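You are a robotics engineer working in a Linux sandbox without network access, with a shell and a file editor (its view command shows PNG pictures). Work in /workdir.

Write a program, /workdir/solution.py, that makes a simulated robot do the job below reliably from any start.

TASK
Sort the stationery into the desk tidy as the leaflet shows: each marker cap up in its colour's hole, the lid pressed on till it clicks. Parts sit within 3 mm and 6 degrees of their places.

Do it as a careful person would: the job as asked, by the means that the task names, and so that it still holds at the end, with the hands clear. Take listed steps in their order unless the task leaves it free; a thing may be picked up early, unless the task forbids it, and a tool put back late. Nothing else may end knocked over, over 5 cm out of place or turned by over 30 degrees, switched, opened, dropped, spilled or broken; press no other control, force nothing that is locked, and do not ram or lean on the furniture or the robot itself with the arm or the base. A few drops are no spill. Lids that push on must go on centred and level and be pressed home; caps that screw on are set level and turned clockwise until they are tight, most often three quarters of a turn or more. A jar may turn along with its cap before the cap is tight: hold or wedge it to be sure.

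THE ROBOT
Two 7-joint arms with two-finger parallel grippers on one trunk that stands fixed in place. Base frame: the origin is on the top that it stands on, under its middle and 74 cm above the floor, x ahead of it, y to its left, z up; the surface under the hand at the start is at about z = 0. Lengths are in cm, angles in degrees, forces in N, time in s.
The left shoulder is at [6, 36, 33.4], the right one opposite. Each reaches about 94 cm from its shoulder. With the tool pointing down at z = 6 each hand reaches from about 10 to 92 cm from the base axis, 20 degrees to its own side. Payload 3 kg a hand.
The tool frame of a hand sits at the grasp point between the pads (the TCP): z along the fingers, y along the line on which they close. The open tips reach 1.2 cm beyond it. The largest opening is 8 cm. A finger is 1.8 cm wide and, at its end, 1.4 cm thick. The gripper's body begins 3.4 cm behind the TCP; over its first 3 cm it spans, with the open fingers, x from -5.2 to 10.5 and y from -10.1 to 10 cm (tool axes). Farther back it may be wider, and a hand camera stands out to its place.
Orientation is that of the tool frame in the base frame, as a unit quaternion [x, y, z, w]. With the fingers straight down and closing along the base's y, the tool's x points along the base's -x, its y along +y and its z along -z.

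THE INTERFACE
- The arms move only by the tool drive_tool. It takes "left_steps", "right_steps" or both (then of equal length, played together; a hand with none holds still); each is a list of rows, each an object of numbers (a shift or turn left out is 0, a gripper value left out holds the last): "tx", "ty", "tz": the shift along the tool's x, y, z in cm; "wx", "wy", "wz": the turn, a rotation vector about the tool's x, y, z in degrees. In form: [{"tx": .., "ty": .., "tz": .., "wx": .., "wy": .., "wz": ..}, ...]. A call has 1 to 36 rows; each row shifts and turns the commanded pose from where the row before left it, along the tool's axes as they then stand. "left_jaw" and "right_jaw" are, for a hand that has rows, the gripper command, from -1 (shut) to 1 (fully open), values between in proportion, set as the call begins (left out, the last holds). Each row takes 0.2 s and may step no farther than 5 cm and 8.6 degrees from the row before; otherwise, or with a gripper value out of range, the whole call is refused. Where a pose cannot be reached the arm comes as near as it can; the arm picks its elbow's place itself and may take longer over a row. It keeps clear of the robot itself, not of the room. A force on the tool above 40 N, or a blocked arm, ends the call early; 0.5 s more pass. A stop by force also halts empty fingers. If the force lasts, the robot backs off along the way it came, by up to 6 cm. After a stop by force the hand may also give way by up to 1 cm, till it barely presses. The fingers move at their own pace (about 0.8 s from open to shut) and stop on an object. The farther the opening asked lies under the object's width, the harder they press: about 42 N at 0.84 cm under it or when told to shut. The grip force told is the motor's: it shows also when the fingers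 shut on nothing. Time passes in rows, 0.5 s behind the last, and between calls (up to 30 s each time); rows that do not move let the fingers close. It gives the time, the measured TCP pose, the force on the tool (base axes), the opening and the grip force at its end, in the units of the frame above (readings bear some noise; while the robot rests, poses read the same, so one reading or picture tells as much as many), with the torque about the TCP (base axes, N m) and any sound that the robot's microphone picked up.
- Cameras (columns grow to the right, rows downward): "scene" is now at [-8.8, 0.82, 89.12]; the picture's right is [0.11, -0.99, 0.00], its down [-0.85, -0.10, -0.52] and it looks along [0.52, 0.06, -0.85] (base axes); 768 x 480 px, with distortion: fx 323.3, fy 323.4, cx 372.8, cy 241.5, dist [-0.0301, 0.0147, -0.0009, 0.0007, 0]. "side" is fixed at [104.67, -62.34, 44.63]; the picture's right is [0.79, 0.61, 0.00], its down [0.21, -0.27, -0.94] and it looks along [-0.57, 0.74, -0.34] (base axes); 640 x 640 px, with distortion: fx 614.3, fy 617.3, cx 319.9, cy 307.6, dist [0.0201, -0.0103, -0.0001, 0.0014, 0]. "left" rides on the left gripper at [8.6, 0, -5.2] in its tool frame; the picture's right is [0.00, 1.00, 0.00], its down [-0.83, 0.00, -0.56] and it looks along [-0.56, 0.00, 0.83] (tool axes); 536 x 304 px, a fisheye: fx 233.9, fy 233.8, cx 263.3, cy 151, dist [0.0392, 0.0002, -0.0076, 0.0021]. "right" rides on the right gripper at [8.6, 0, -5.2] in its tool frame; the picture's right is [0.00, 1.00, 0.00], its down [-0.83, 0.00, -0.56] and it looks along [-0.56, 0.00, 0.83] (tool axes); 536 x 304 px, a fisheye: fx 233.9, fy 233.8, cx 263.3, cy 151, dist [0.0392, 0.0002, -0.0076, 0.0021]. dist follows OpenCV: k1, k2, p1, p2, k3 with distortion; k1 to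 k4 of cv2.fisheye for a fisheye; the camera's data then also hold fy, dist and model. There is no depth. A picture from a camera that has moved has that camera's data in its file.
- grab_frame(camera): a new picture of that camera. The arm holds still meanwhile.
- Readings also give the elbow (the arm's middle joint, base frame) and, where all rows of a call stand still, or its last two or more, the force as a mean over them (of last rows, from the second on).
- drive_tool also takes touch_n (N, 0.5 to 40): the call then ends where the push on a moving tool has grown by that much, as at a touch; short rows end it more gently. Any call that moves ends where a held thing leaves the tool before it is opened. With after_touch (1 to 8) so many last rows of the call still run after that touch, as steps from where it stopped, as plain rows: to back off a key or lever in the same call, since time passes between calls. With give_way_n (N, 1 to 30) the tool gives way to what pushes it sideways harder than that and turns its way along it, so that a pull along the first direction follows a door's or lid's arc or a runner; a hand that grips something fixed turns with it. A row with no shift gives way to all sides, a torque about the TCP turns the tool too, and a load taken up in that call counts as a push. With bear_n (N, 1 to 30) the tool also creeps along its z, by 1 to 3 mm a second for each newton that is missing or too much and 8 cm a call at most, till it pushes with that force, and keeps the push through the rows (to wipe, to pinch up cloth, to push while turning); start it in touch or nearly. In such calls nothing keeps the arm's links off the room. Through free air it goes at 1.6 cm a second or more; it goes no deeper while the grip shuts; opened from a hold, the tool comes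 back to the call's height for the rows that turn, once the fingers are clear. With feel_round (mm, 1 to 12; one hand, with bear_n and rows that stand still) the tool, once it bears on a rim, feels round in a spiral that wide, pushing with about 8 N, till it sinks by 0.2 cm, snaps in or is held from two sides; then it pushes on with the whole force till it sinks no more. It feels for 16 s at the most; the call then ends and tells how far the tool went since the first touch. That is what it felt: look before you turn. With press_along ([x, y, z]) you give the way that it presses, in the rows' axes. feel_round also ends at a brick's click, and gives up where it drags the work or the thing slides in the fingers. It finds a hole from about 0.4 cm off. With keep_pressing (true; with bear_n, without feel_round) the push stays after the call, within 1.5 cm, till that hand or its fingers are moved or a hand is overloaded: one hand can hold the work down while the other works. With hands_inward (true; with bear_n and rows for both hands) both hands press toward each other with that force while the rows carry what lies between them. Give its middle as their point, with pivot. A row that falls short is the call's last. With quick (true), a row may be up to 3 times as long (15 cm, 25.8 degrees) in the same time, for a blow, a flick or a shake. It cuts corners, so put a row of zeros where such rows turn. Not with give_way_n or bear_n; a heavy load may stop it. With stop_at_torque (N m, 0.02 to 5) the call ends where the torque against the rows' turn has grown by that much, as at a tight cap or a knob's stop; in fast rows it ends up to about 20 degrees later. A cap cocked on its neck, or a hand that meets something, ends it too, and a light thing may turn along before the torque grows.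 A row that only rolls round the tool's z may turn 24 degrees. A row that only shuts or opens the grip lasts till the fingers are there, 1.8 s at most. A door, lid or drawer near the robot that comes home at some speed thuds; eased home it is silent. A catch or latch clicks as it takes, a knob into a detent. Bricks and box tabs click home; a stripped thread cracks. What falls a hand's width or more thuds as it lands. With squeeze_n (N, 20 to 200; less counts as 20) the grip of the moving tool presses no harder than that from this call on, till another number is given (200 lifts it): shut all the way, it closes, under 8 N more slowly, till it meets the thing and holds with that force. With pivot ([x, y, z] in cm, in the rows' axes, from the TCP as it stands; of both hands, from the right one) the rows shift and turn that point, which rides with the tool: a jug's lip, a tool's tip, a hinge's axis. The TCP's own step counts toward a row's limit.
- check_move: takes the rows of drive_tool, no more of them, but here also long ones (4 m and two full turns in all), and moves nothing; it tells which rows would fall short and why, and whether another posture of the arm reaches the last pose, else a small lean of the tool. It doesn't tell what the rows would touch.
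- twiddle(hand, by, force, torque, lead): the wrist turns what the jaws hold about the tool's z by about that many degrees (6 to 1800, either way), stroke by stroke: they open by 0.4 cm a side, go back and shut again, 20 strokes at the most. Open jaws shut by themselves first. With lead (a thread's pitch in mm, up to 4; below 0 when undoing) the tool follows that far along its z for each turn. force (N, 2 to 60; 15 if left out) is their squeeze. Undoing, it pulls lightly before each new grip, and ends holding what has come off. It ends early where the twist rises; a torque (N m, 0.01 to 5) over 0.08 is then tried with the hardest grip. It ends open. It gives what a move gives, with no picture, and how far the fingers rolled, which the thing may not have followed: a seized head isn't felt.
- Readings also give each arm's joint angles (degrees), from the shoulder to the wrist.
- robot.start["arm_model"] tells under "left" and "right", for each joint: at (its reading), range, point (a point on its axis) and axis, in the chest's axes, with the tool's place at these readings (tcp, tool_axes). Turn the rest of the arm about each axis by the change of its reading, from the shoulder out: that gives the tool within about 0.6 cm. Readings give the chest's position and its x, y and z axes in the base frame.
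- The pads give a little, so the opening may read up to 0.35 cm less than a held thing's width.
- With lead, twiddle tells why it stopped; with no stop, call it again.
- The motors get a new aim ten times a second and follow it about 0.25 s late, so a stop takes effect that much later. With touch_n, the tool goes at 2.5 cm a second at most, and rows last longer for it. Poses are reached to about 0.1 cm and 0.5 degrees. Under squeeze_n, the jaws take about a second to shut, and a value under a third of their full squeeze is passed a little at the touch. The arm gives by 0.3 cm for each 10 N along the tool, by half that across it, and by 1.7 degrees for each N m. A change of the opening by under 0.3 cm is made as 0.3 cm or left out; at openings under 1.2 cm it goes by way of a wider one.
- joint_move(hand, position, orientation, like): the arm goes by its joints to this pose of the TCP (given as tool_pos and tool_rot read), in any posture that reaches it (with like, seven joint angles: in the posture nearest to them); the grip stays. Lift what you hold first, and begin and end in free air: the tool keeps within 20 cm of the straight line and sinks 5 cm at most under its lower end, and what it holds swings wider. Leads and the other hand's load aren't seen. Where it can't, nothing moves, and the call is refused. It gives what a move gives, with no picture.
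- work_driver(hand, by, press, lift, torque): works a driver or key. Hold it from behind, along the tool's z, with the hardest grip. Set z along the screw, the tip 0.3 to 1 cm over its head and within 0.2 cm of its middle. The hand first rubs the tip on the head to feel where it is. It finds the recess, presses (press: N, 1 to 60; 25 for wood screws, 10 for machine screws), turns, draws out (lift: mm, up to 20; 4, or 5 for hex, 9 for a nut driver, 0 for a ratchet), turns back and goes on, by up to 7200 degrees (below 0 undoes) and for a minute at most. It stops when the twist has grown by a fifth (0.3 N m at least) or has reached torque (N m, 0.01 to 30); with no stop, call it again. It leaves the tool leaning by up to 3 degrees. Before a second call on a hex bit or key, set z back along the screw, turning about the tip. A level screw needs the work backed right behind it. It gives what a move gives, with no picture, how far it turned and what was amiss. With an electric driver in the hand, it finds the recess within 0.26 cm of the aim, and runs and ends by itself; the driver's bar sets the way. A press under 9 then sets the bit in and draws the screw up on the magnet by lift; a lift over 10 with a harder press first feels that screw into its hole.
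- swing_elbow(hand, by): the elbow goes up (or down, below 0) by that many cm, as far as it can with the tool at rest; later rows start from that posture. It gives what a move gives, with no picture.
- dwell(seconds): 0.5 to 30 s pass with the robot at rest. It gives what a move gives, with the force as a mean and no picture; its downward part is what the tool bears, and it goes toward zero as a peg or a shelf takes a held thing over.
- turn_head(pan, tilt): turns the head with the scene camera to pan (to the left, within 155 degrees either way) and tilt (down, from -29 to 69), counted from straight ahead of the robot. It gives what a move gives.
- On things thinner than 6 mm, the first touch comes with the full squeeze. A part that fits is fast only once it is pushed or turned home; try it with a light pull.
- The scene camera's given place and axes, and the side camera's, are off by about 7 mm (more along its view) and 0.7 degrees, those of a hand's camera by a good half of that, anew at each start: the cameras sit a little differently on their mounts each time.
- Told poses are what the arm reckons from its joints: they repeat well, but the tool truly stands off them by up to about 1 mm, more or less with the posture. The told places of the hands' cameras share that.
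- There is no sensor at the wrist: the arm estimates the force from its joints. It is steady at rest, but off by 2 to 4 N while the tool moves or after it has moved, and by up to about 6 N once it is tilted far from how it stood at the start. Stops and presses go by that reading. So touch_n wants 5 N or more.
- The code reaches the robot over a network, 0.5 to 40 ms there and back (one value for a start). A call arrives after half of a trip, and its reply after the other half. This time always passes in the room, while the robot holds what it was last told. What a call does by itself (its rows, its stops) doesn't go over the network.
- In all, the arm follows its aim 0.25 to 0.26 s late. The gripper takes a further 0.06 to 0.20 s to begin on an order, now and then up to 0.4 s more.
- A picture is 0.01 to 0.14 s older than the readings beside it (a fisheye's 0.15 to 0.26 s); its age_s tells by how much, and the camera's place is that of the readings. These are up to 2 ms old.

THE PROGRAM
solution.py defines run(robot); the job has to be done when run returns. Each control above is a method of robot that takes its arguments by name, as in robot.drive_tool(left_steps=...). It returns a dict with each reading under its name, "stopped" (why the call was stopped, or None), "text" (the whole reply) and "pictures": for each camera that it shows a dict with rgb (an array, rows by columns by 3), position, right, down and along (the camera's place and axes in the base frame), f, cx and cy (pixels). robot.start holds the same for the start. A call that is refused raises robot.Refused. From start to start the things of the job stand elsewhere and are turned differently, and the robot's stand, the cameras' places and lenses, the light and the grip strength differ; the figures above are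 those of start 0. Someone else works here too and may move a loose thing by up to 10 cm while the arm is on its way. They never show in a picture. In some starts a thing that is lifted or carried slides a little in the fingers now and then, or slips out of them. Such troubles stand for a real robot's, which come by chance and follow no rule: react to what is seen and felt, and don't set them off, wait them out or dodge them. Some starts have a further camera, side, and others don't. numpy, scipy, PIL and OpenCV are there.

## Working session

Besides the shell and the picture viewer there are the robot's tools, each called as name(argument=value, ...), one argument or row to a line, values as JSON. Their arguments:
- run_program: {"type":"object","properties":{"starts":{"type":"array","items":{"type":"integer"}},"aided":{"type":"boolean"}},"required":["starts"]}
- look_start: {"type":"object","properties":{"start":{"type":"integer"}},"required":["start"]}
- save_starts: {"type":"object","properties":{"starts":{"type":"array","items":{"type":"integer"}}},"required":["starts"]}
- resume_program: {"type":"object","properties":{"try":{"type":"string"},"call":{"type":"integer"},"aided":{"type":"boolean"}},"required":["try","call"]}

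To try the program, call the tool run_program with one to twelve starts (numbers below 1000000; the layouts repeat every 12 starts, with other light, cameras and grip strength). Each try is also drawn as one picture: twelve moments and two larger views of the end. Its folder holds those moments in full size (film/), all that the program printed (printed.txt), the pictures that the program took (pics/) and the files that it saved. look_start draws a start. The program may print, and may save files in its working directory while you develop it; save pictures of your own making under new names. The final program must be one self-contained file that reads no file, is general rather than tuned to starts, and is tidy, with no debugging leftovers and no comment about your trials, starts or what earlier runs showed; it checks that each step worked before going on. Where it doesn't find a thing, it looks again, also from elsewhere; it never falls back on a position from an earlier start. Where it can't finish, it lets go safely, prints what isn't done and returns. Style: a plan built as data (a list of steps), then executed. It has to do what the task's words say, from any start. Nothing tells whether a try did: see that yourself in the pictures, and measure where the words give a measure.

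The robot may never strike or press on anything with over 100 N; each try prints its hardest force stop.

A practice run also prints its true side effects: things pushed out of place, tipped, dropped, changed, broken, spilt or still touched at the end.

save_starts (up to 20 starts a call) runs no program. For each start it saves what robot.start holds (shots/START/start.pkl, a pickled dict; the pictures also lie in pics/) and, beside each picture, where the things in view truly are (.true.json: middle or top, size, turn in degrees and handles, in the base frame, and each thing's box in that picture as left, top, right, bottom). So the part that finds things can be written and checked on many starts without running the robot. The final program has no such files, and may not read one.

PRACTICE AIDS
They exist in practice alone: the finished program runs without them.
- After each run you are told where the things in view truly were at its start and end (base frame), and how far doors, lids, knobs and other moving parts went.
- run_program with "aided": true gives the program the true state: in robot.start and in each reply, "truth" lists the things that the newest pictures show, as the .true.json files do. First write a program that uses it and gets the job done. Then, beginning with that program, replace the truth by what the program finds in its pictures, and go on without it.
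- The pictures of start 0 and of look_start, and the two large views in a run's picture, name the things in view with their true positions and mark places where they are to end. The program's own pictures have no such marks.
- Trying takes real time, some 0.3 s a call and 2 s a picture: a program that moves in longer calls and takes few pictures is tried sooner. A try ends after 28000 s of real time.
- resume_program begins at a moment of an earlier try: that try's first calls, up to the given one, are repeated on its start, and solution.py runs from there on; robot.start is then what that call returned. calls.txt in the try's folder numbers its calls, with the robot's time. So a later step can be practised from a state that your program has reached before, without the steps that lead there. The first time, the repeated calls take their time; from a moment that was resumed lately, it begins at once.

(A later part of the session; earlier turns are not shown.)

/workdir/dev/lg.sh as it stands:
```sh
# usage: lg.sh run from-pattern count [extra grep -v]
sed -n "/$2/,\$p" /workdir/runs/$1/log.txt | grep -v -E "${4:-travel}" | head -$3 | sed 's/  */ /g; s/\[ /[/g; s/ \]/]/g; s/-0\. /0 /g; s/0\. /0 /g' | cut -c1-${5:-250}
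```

```bash
cd /workdir; python3 dev/dr.py 022 | cut -c1-330; bash dev/lg.sh 022_start165 "DROP" 16 "travel|approach|jaws 8" 230;  bash dev/lg.sh 022_start167 "DROP" 24 "travel|approach|jaws 8" 230
```

```text
022_start164 
  pot@0 DROP z15.83; f0.2/90 ok 
  gri@162 DROP z17.63; f0.1/0 ok 
  gremar@254 DROP z26.75; f0.1/90 ok 
  blumar@352 DROP z27.72; f0.1/90 OVER ok !446(stopped in row 1 (right hand) 
  redmar@473 DROP z23.23; f0.1/90 ok 
  blamar@566 DROP z8.46; f0.1/90 ok 
  cas@659 DROP z11.22; f0.1/0 ok 
  firdiv@780 DROP z23.; f0.1/90 f0.1/90 SLID OVER ok 
  secdiv@968 DROP z21.1; f0.1/90 OVER ok 
  firmem@1110 DROP z14.02; f0.2/53 ok 
  secmem@1201 DROP z11.07; f0.1/0 ok 
  pincli@1290 DROP z19.28; f0.2/5 ok 
  grecli@1382 DROP z13.94; f0.1/5 ok S:0.3 SLID 
  lid@1500 DROP z14.75; f0.0/0 ok
022_start165 
  pot@0 DROP z16.2; lost lost lost !193(the pot isn't to be seen) lost !282(the pot isn't to be seen) 
  pot@296 lost !371(the pot isn't to be seen) lost !462(the pot isn't to be seen) lost !551(the pot isn't to be seen) FAILED
022_start166 
  pot@0 DROP z15.61; lost lost f0.0/0 ok 
  gri@244 DROP z11.06; f0.1/0 ok 
  gremar@335 DROP z18.35; f0.1/90 ok 
  blumar@436 DROP z13.38; !472(there is no way to a pose) !474(there is no way to a pose) !476(there is no way to a pose) 
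  redmar@476 DROP z15.79; f0.1/90 ok 
  blamar@565 DROP z13.38; f0.1/90 ok 
  cas@703 DROP z11.14; f0.1/0 ok 
  firdiv@825 DROP z22.65; f0.1/90 OVER X X ok S:0.69 f0.2/0 !1040(there is no way to take the) 
  secdiv@1054 DROP z15.56; f0.2/90 OVER X X ok 
  firdiv@1228 !1240(there is no way to take the) lost lost !1418(the first divider isn't to b) lost !1535(the first divider isn't to b) FAILED 
  firmem@1553 DROP z13.96; f0.1/0 ok 
  secmem@1663 DROP z15.26; f0.1/0 ok 
  pincli@1749 DROP z19.42; f0.1/5 ok 
  grecli@1850 DROP z13.68; f0.1/5 ok 
  lid@1945 DROP z14.09; f0.1/0 ok
022_start167 
  pot@0 DROP z15.8; f1.4/91 f1.3/91 !159(the fingers didn't get hold) !194(the fingers didn't get hold) 
  pot@211 !229(the fingers didn't get hold) f1.3/91 lost lost !402(the pot isn't to be seen) f1.3/91 !502(the fingers didn't get hold) FAILED
 74 138.4 DROP pot 5 9 [45.61 -6.45 16.2]
 76 142.9 jaws 0 0.0 [47.82 -3.17 16.]
 76 142.9 PRINT pot: dropped on purpose
 78 145.9 jaws 1.6 1.6 [47.82 -3.17 15.99]
 92 168.0 hunt pot [(array([34.2, -9.8, 4.5]), 89)] [(1.14, 0.73)]
 104 197.7 confirm pot False None 
 104 197.7 hunt pot [(array([34.2, -9.8, 4.5]), 89)] [(1.14, 0.73)]
 116 225.5 confirm pot False None 
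 175 317.0 joint_move right [32.74 10.98 13.48 126.59 -3.77 42.79 -121.25]
 181 322.7 hunt pot [(array([34.3, -9.8, 4.7]), 91)] [(1.44, 0.84)]
 193 371.4 confirm pot False None 
 193 371.4 PRINT pot: the pot isn't to be seen
 270 487.8 hunt pot [(array([34.3, -9.8, 4.7]), 91)] [(1.42, 0.81)]
 282 537.1 confirm pot False None 
 282 537.1 PRINT pot: the pot isn't to be seen
 296 560.7 ===== pot
 74 139.4 DROP pot 10 11 [44.41 -0.95 15.8]
 76 143.1 jaws 0 0.0 [45.03 -0.01 15.75]
 76 143.1 PRINT pot: dropped on purpose
 78 146.2 jaws 1.6 1.61 [45.03 -0.01 15.75]
 92 168.2 hunt pot [(array([49.8, -0.5, 5.8]), 3)] [(1.16, 0.8)]
 104 198.6 confirm pot True [49.87 -0.42 0.9] y29.0 l0.0 TRUE d[-0.73 -0.32 -1.1] dy-0.0 tilt91
 104 198.6 hunt pot [(array([49.8, -0.5, 5.8]), 3)] [(1.16, 0.8)]
 104 198.6 choose pot left 5 [3.63 0 8.] 0.3 tilt 3 [28. 26. 8. 122. -9. 29. -18.]
 111 225.4 jaws 2.6 2.6 [52.5 1.37 16.33]
 112 225.4 search pot False None [(1.08, 0.53), (1.03, 0.54), (1.01, 0.52), (1.08, 0.59)] 
 127 253.2 joint_move right [32.91 12.79 9.44 129.99 -41.22 33.6 -83.98]
 129 255.2 hunt pot [(array([49.8, -0.4, 5.6]), 1)] [(1.04, 0.71)]
 141 283.3 confirm pot True [49.62 -0.51 1.12] y28.8 l1.8 TRUE d[-0.85 -0.38 -0.88] dy-0.2 tilt91
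 141 283.3 choose pot left 5 [3.63 0 8.] 0.3 tilt 2 [27. 28. 9. 119. -5. 35. -22.]
 148 300.2 search pot True [49.92 -0.57 1.12] y28.6 l1.8 [(1.2, 0.73), (1.01, 0.58), (1.07, 0.65), (1.14, 0.72)] TRUE d[-0.54 -0.44 -0.88] dy-0.4 tilt91
 155 308.8 stop touch [] [53.47, 1.21, 11.4] [0.6, -0.2, 1.3] 2.6 
 157 311.4 jaws 2.6 2.6 [53.47 1.21 11.5]
 159 314.3 PRINT pot: the fingers didn't get hold of the pot
 176 342.2 hunt pot [(array([49.7, -0.4, 5.5]), 2)] [(1.07, 0.74)]
 176 342.2 choose pot left 0 [0 3.63 8.] 0.3 tilt 2 [27. 29. 9. 118. -5. 36. -22.]
 183 368.4 search pot True [49.83 -0.55 0.99] y-61.5 l2.4 [(1.12, 0.61), (1.02, 0.56), (1.06, 0.62), (1.05, 0.61)] TRUE d[-0.58 -0.48 -1.01] dy-0.5 tilt91
 190 376.8 stop touch [] [53.49, 1.19, 11.42] [-1.0, 0.4, 5.2] 2.6 
 192 379.4 jaws 2.6 2.6 [53.38 1.16 11.42]
 194 382.3 PRINT pot: the fingers didn't get hold of the pot
```

```bash
cd /workdir && wc -l src/*.py && cat src/00_head.py src/10_geometry.py src/20_shapes.py
```

```text
   16 src/00_head.py
  110 src/10_geometry.py
  281 src/20_shapes.py
  523 src/25_vision.py
   74 src/30_chain.py
  105 src/35_hand.py
  129 src/40_plan.py
  532 src/50_job.py
 1770 total
"""Sort the stationery into the desk tidy, in the order of the leaflet.

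The hands' cameras find each thing by fitting a model of its edges and colours. Every step of PLAN is looked at,
picked up, lined up over its place, set down and looked at again; what isn't right is done over.
"""
import contextlib
import copy
import functools
import itertools
from dataclasses import dataclass

import cv2
import numpy as np
from scipy.optimize import linear_sum_assignment
from scipy.spatial.transform import Rotation


# ---------------------------------------------------------------- geometry (cm, degrees)

X, Y, Z = np.eye(3)


def unit(v):
    v = np.asarray(v, float)
    return v / (np.linalg.norm(v, axis=-1, keepdims=True) + 1e-12)


def shift(x=0.0, y=0.0, z=0.0):
    T = np.eye(4)
    T[:3, 3] = x, y, z
    return T


def turn(axis, degrees):
    T = np.eye(4)
    T[:3, :3] = cv2.Rodrigues(np.radians(degrees) * np.asarray(axis, float))[0]
    return T


DOWN = turn(Y, 180)


def turning(a, b):
    """The shortest turn that takes one direction to another."""
    return frame(Rotation.align_vectors([b], [a])[0].as_matrix(), 0)


def frame(rotation, position):
    T = np.eye(4)
    T[:3, :3], T[:3, 3] = rotation, position
    return T


def inverse(T):
    return frame(T[:3, :3].T, -T[:3, :3].T @ T[:3, 3])


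def apply(T, points):
    return np.asarray(points, float) @ T[:3, :3].T + T[:3, 3]


def rotation_vector(R):
    return Rotation.from_matrix(R[:3, :3]).as_rotvec()


def from_twist(twist):
    return frame(cv2.Rodrigues(np.array(twist[3:], float))[0], twist[:3])


def to_twist(T):
    return np.r_[T[:3, 3], rotation_vector(T)]


def gap(A, B):
    """Distance and angle between two poses."""
    twist = to_twist(inverse(A) @ B)
    return np.linalg.norm(twist[:3]), np.degrees(np.linalg.norm(twist[3:]))


def blend(A, B, share):
    twist = to_twist(inverse(A) @ B)
    return A @ from_twist(twist * share)


def heading(T):
    return np.degrees(np.arctan2(T[1, 0], T[0, 0]))


def lean(T):
    return np.degrees(np.arccos(np.clip(T[2, 2], -1, 1)))


def box(x, y, z):
    """A box as (middle, half size); each extent is a pair, or a half size about zero."""
    span = np.array([(-e, e) if np.isscalar(e) else sorted(e) for e in (x, y, z)], float)
    return np.array([span.mean(1), (span[:, 1] - span[:, 0]) / 2])


def hidden(eye, points, boxes):
    """Which points lie behind one of the boxes, seen from the eye (all in the boxes' frame)."""
    way = points - eye
    way = np.where(np.abs(way) < 1e-9, 1e-9, way)[:, None]
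    a = (boxes[:, 0] - boxes[:, 1] - eye) / way
    b = (boxes[:, 0] + boxes[:, 1] - eye) / way
    enter, leave = np.minimum(a, b).max(2), np.maximum(a, b).min(2)
    return ((enter < leave) & (leave > 0) & (enter < 1)).any(1)


def box_distance(points, boxes):
    """Signed distance of each point from the nearest box."""
    q = np.abs(points[:, None] - boxes[:, 0]) - boxes[:, 1]
    return (np.linalg.norm(np.maximum(q, 0), axis=2) + np.minimum(q.max(2), 0)).min(1)


def apart(one, other, pose):
    """The least distance between two bodies, each as (boxes, points on their edges); the other has a pose in the first's frame."""
    return min(box_distance(apply(pose, other[1]), one[0]).min(), box_distance(apply(inverse(pose), one[1]), other[0]).min())


def box_edges(boxes, step=0.9):
    """Points along the edges of boxes."""
    points = []
    for (middle, half), axis, signs in itertools.product(boxes, range(3), itertools.product((1, -1), repeat=2)):
        along = np.linspace(-1, 1, 2 + int(2 * half[axis] / step))
        points.append(middle + half * np.roll(np.c_[along, np.tile(signs, (len(along), 1))], axis, 1))
    return np.unique(np.vstack(points).round(3), axis=0)
# ---------------------------------------------------------------- what the things look like

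CONVEX, OUTLINE, CONCAVE, FLAT, SIDE, BAND = range(6)
BROAD = np.full(3, np.nan)  # the step across a face that is never too narrow to be told from its neighbour
SIGNS = list(itertools.product((1, -1), repeat=2))
COLOURS = ["wood", "brown", "paper", "frost", "white", "slate", "black", "soot", "pink", "lime", "red", "green", "blue"]


class Shape:
    """The edges, coloured spots and boxes of one kind of thing. Its origin is the middle of its foot."""

    def __init__(self, turns, boxes, hides_itself=False, rests=(shift(),), reversible=False):
        self.turns, self.hides_itself, self.rests, self.reversible = turns, hides_itself, rests, reversible
        self.spins = [turn(Z, 360 / turns * k) for k in range(turns)]
        self.boxes = np.array(boxes)
        self.hull = box_edges(self.boxes)
        low, high = self.hull.min(0), self.hull.max(0)
        self.middle, self.half = (low + high) / 2, (high - low) / 2
        self.edges, self.spots = np.zeros((0, 20)), np.zeros((0, 7))

    def attitudes(self):
        """All ways in which it may lie after a fall, each with its lowest point on the floor."""
        rings, poses = 10 if self.half.max() > 6 else 6, []
        for tilt in np.linspace(0, 180, rings + 1)[:1 + rings // (1 + self.reversible)]:
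            count = max(1, 4 * round(rings * np.sin(np.radians(tilt)) / 2) // self.turns)
            poses += [turn(X, tilt) @ turn(Z, spin) @ shift(*-self.middle) for spin in np.arange(count) * 360 / self.turns / count]
        return [shift(z=-apply(pose, self.hull)[:, 2].min()) @ pose for pose in poses]

    def joined(self, parts):
        """This shape with others in it, each given with its pose, as one."""
        whole = copy.copy(self)
        whole.hides_itself = self.hides_itself or bool(parts)
        for shape, pose in parts:
            ways = (shape.edges[:, 3:18].reshape(-1, 5, 3) @ pose[:3, :3].T).reshape(-1, 15)
            boxes = np.stack([apply(pose, shape.boxes[:, 0]), shape.boxes[:, 1] @ np.abs(pose[:3, :3]).T], 1)
            whole.edges = np.vstack([whole.edges, np.c_[apply(pose, shape.edges[:, :3]), ways, shape.edges[:, 18:]]])
            whole.boxes = np.vstack([whole.boxes, boxes])
        return whole

    def edge(self, point, way, one, other, kind, radius=0.0):
        """A point of an edge between two faces, each given as (normal, step across the face)."""
        self.edges = np.vstack([self.edges, np.r_[point, unit(way), unit(one[0]), one[1], unit(other[0]), other[1], kind, radius]])

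    def line(self, a, b, one, other, kind=CONVEX, trim=0.3, radius=0.0, step=0.35):
        a, way = np.array(a, float), np.subtract(b, a)
        length = np.linalg.norm(way)
        count = max(1, int((length - 2 * trim) / max(step, length / 30)))
        for along in trim + (np.arange(count) + 0.5) / count * (length - 2 * trim):
            self.edge(a + way * along / length, way, one, other, kind, radius)

    def rim(self, x, half_x, half_y, z, top, side, kind=CONVEX, out=1, up=1, trim=0.3):
        """A level rectangle of edges, between a face that looks up or down and walls that look out or in."""
        sense = 1 if kind == CONCAVE else -1
        for way, across, along in ((X, half_x, half_y), (-X, half_x, half_y), (Y, half_y, half_x), (-Y, half_y, half_x)):
            middle, half = np.array([x, 0, z]) + way * across, np.cross(Z, way) * along
            faces = (Z * up, sense * out * way * top), (out * way, sense * up * Z * side)
            self.line(middle - half, middle + half, *faces, kind, min(trim, 0.8 * along))

    def uprights(self, half_x, half_y, low, high, kind=CONVEX):
        for a, b in SIGNS:
            faces = (a * X, -2 * b * half_y * Y), (b * Y, -2 * a * half_x * X)
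            self.line([a * half_x, b * half_y, low], [a * half_x, b * half_y, high], *faces, kind)

    def block(self, half_x, half_y, low, high, top=9.0):
        self.rim(0, half_x, half_y, high, min(top, 2 * half_x, 2 * half_y), high - low)
        self.rim(0, half_x, half_y, low, 2 * min(half_x, half_y), high - low, up=-1)
        if high - low > 1:
            self.uprights(half_x, half_y, low, high)

    def paint(self, colour, xs, ys, zs, normal=Z):
        for point in itertools.product(xs, ys, zs):
            self.spots = np.vstack([self.spots, np.r_[point, normal, COLOURS.index(colour)]])


def walls(x, y, z, inner_x, inner_y):
    """Four boxes round an opening; all extents are pairs."""
    return [box((x[0], inner_x[0]), y, z), box((inner_x[1], x[1]), y, z),
            box(inner_x, (y[0], inner_y[0]), z), box(inner_x, (inner_y[1], y[1]), z)]


def base_shape():
    boxes = walls((-17, -6.5), (-6, 6), (1, 1.8), (-15.7, -7.9), (-3.9, 3.9))
    boxes += walls((-6.5, 17), (-6, 6), (1, 1.8), (-5.1, 15.5), (-4.7, 4.7))
    shape = Shape(1, boxes + [box(17, 6, (0, 1))], hides_itself=True)
    shape.block(17, 6, 0, 1.8, top=1.2)
    for x, half_x, half_y in ((-11.8, 3.9, 3.9), (5.2, 10.3, 4.7)):
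        shape.rim(x, half_x, half_y, 1.8, 1.2, 0.8, out=-1)
        shape.rim(x, half_x, half_y, 1.0, 5, 0.8, CONCAVE, out=-1)
    shape.paint("wood", np.linspace(-15, 15, 7), (-5.3, 5.3), [1.8])
    return shape


def pot_shape():
    boxes = walls((-3.75, 3.75), (-3.75, 3.75), (0, 9), (-3.5, 3.5), (-3.5, 3.5)) + [box(3.5, 3.5, (0, 0.4))]
    shape = Shape(4, boxes, hides_itself=True)
    shape.rim(0, 3.78, 3.78, 8.93, 7, 9, OUTLINE, trim=0.7)
    shape.rim(0, 3.73, 3.73, 0, 7, 9, OUTLINE, up=-1, trim=0.7)
    shape.rim(0, 3.48, 3.48, 8.93, 0.3, 9, out=-1, trim=0.7)
    shape.uprights(3.68, 3.68, 0.5, 8.3, OUTLINE)
    shape.paint("black", (-2, 0, 2), (-2, 0, 2), [0.5])
    shape.paint("black", (-3.5, 3.5), (-3.5, 3.5), (3, 6, 8.5), 0 * Z)
    return shape


def fallen_pot_shape():
    """The pot as a frame that is seen through, with a solid bottom."""
    shape = Shape(4, pot_shape().boxes)
    shape.block(3.75, 3.75, 0, 8.95)
    shape.paint("soot", (-2.6, 0, 2.6), (-2.6, 0, 2.6), [0.2], 0 * Z)
    return shape


HOLES = {"black": (-1.8, 1.8), "blue": (1.8, 1.8), "red": (-1.8, -1.8), "green": (1.8, -1.8)}


def grid_shape():
    shape = Shape(1, [box(3.9, 3.9, (2.2, 2.58)), box(3.25, 3.25, (0, 2.2)), box(0.46, 0.46, (2.58, 4.35))], hides_itself=True)
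    shape.block(3.9, 3.9, 2.2, 2.58)
    shape.rim(0, 3.25, 3.25, 0, 6, 2, up=-1, trim=0.8)
    for colour, (x, y) in HOLES.items():
        for count, angle in enumerate(np.radians(np.arange(0, 360, 22.5))):
            out = np.array([np.cos(angle), np.sin(angle), 0])
            for radius, inside, outside in ((1.5, 0.48, 0.5), (1.02, 1.0, 0.48)):
                shape.edge([x, y, 2.58] + radius * out, np.cross(Z, out), (Z, -inside * out), (Z, outside * out), FLAT)
            if count % 2:
                shape.paint(colour, [x + 1.26 * out[0]], [y + 1.26 * out[1]], [2.6])
    for x, y in ((3.4, 3.4), (3.2, 0), (0, 3.2)):
        shape.paint("white", {x, -x}, {y, -y}, [2.6])
    return shape


def fallen_grid_shape():
    """The grid with its underside."""
    shape = grid_shape()
    shape.uprights(3.25, 3.25, 0, 2.2)
    for (x, y), angle in itertools.product(HOLES.values(), np.radians(np.arange(0, 360, 30))):
        out = np.array([np.cos(angle), np.sin(angle), 0])
        shape.edge([x, y, 0] + 1.02 * out, np.cross(Z, out), (-Z, -out), (-Z, 0.5 * out), FLAT)
    shape.paint("white", (-2.6, 0, 2.6), [0], [0], -Z)
    shape.paint("black", (-1.8, 1.8), (-1.8, 1.8), [0], -Z)
    return shape


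def marker_shape(colour):
    boxes = [box(x, y, (0, 13.5)) for x, y in ((0.81, 0.3), (0.6, 0.6), (0.3, 0.81))]
    shape = Shape(16, boxes, rests=[shift(z=0.85) @ turn(X, -90) @ shift(z=-6.75)])
    free = (Z, BROAD), (Z, BROAD)
    for radius in (0.84, -0.84):
        shape.line(0.5 * Z, 12.8 * Z, *free, SIDE, radius=radius)
    for (z, radius, up), angle in itertools.product(((13.49, 0.73, Z), (0.07, 0.62, -Z)), np.radians(np.arange(0, 360, 22.5))):
        out = np.array([np.cos(angle), np.sin(angle), 0])
        shape.edge(z * Z + radius * out, np.cross(Z, out), (up, -out), (out, -up), OUTLINE)
    for z, side in itertools.product((1.19, 4.03, 6.59, 9.15), np.linspace(-0.55, 0.55, 6)):
        shape.edge(z * Z, Z, *free, BAND, side)
    for out in (X, Y, -X, -Y):
        shape.paint(colour, [0.7 * out[0]], [0.7 * out[1]], (5.0, 5.3, 5.6, 10.2, 10.8, 11.4, 12.0, 12.6), out)
        shape.paint("white", [0.7 * out[0]], [0.7 * out[1]], (2.2, 2.6, 3.0, 7.6, 7.9, 8.3), out)
    shape.paint(colour, (-0.2, 0.2), (-0.2, 0.2), [13.5])
    return shape


def case_shape():
    boxes = walls((-10.2, 10.2), (-4.6, 4.6), (0, 4.6), (-9.95, 9.95), (-4.35, 4.35)) + [box(9.95, 4.35, (0, 0.4))]
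    shape = Shape(2, boxes)
    shape.rim(0, 10.21, 4.6, 4.55, 9, 4, OUTLINE, trim=1.2)
    shape.rim(0, 10.19, 4.57, 0, 9, 4, OUTLINE, up=-1, trim=1.2)
    shape.paint("frost", np.linspace(-9, 9, 7), (-3.5, 0, 3.5), [2.3], 0 * Z)
    return shape


def lid_shape():
    shape = Shape(2, [box(10.55, 4.95, (0, 1.1)), box(3, 0.71, (1.1, 2.8))])
    shape.rim(0, 10.58, 4.97, 0.95, 9, 9, OUTLINE, trim=1.3)
    shape.rim(0, 10.58, 4.97, 0, 9, 9, OUTLINE, up=-1, trim=1.3)
    shape.rim(0, 3, 0.71, 2.69, 1.4, 1.5, OUTLINE, trim=0.6)
    shape.rim(0, 3, 0.71, 1.16, 1.4, 1.5, OUTLINE, up=-1, trim=0.6)
    shape.paint("frost", np.linspace(-9.5, 9.5, 7), (-3.8, 3.8), [1.1], 0 * Z)
    return shape


def divider_shape():
    """A plate with a light top edge, of which the corners and the part that stands out of the holder are described."""
    shape = Shape(2, [box(0.1, 4.25, (0, 3.9))], rests=[shift(z=0.5)])
    for a, b in SIGNS:
        shape.line([0.11 * a, 0, 3.88], [0.11 * a, 4.24 * b, 3.88], (a * X + 0.25 * Z, BROAD), (a * X, BROAD), trim=0.15)
        shape.line([0.11 * a, 4.24 * b, 1.3], [0.11 * a, 4.24 * b, 3.8], (a * X, BROAD), (b * Y, BROAD), OUTLINE, 0.1)
        for z, up in ((3.88, Z), (0, -Z)):
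            shape.edge([0.02 * a, 4.14 * b, z], X, (up, BROAD), (b * Y, BROAD), OUTLINE)
    shape.paint("black", [0], (-3.5, -1.7, 0, 1.7, 3.5), (1.8, 2.5, 3.2), 0 * Z)
    return shape


def fallen_divider_shape():
    shape = Shape(2, divider_shape().boxes, rests=[shift(z=0.1) @ turn(Y, 90) @ shift(z=-1.95)], reversible=True)
    corners = [(0, -4.25, 0), (0, 4.25, 0), (0, 4.25, 3.9), (0, -4.25, 3.9)]
    for (a, b), face in itertools.product(zip(corners, corners[1:] + corners[:1]), (X, -X)):
        shape.line(a, b, (face, BROAD), (face, BROAD), FLAT)
    shape.paint("slate", [0], (-3.5, -1.7, 0, 1.7, 3.5), (0.7, 2.0, 3.2), 0 * Z)
    return shape


def memo_shape():
    shape = Shape(2, [box(2.55, 3.8, (0, 1.7))], reversible=True)
    shape.block(2.56, 3.81, 0, 1.69)
    shape.paint("pink", (-1.9, 0, 1.9), np.linspace(-3.1, 3.1, 5), [1.7])
    shape.paint("pink", (-1.5, 1.5), (-2.5, 2.5), [0.85], 0 * Z)
    return shape


def clip_shape(colour):
    """A foldback clip as it lies: the wedge toward -y, the wires toward +y."""
    shape = Shape(1, [box(2.05, (-3.55, -0.95), (0, 1.6)), box(1.0, (-0.95, 3.55), (0, 0.7))], reversible=True)
    ridge, lip, heel = np.array([0, -3.46, 1.65]), np.array([0, -0.92, 0.74]), np.array([0, -3.58, 0])
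    slope, half, chin = np.cross(X, lip - ridge), 2.07 * X, lip - 0.3 * Z
    shape.line(ridge - half, ridge + half, (slope, lip - ridge), (-Y, heel - ridge))
    shape.line(heel - half, heel + half, (-Z, 2 * Y), (-Y, ridge - heel))
    shape.line(lip - half, lip + half, (slope, BROAD), (Y, BROAD), OUTLINE)
    shape.line(chin - half, chin + half, (-Z, BROAD), (Y, BROAD), OUTLINE)
    for side in (1, -1):
        shape.line(ridge + side * half, lip + side * half, (slope, -side * 4 * X), (side * X, -0.7 * Z))
        shape.line(ridge + side * half, heel + side * half, (-Y, -side * 4 * X), (side * X, 1.5 * Y))
        wire = [(0.92, -0.9, 0.6), (0.4, 1.45, 0.4), (0.97, 2.6, 0.3), (0.85, 3.15, 0.25), (0.0, 3.5, 0.2)]
        for a, b in zip(wire, wire[1:]):
            shape.line(np.multiply(a, (side, 1, 1)), np.multiply(b, (side, 1, 1)), (Z, BROAD), (Z, BROAD), FLAT, 0.0)
    for y, z in ((-2.9, 1.45), (-2.2, 1.2), (-1.5, 0.95)):
        shape.paint(colour, (-1.5, -0.5, 0.5, 1.5), [y], [z], 0 * Z)
    return shape


def leaflet_shape():
    """The sheet on its stand, facing +x when upright, with the frames of its print."""
    shape = Shape(1, [box((-3, 0), 21, (0, 29.7))], rests=[shift(z=-0.6) @ turn(Y, -30)])
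    for left, right, low, high in ((-21, 21, 0, 29.7), (-10.1, 10.1, 9.7, 18.5), (5.55, 19.4, 2.2, 7.0)):
        corners = [(0, left, low), (0, right, low), (0, right, high), (0, left, high)]
        for a, b in zip(corners, corners[1:] + corners[:1]):
            across = 3 * unit(np.cross(X, np.subtract(b, a)))
            shape.line(a, b, (X, across), (X, -across), FLAT)
    shape.paint("paper", [0], (-20.5, -9, 3, 13, 20.5), (1.4, 8.5), X)
    shape.paint("brown", [0], (6, 7, 8.5, 9.7), (2.6, 6.6), X)
    return shape


SHAPES = {
    "base": base_shape(), "case": case_shape(), "lid": lid_shape(),
    "pot": pot_shape(), "grid": grid_shape(),
    "first memo block": memo_shape(), "second memo block": memo_shape(),
    **{colour + " marker": marker_shape(colour) for colour in HOLES},
    "pink clip": clip_shape("pink"), "green clip": clip_shape("lime"),
    "first divider": divider_shape(), "second divider": divider_shape(),
    "leaflet": leaflet_shape(), "holder": Shape(2, [box(3.4, 5, (0, 1.6))]),
}
FALLEN = {**SHAPES, "pot": fallen_pot_shape(), "grid": fallen_grid_shape(),
          "first divider": fallen_divider_shape(), "second divider": fallen_divider_shape()}


def fingers_shape():
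    """The edges of the pads that a hand's own camera sees while its fingers stand wide open."""
    shape = Shape(1, [box(0.9, 5.4, 0.9)])
    edges = [((0.88, 4.15, 0.905), (0.88, 4.85, 0.905)), ((0.88, 4.945, 0.8), (0.88, 4.945, -0.4)),
             ((0.63, 4.85, -0.6), (-0.67, 4.85, -0.6)), ((-0.82, 4.15, -0.635), (-0.82, 4.75, -0.635))]
    for side, ends in itertools.product((1, -1), edges):
        shape.line(*np.multiply(ends, (1, side, 1)), (X, BROAD), (X, BROAD), FLAT, 0.0, step=0.2)
    return shape


FINGERS = fingers_shape()


def hand_boxes(opening):
    """The gripper in its tool frame: fingers, body and camera."""
    boxes = [box(3.2, 10, (-10, -3.4)), box((-5.3, -3), 2.2, (-8.2, -4.2)), box(5, 5, (-24, -10)),
             box((3, 11), 1.6, (-8.6, -3.9))]
    for side in (1, -1):
        for inner, outer, z in ((0, 1.4, (-0.9, 1.2)), (0.4, 2.0, (-1.6, -0.9)), (0.8, 2.6, (-3.4, -1.6))):
            boxes.append(box(0.95, (side * (opening / 2 + inner), side * (opening / 2 + outer)), z))
    return np.array(boxes)


@functools.cache
def hand_body(opening):
    return hand_boxes(opening), box_edges(hand_boxes(opening))
```

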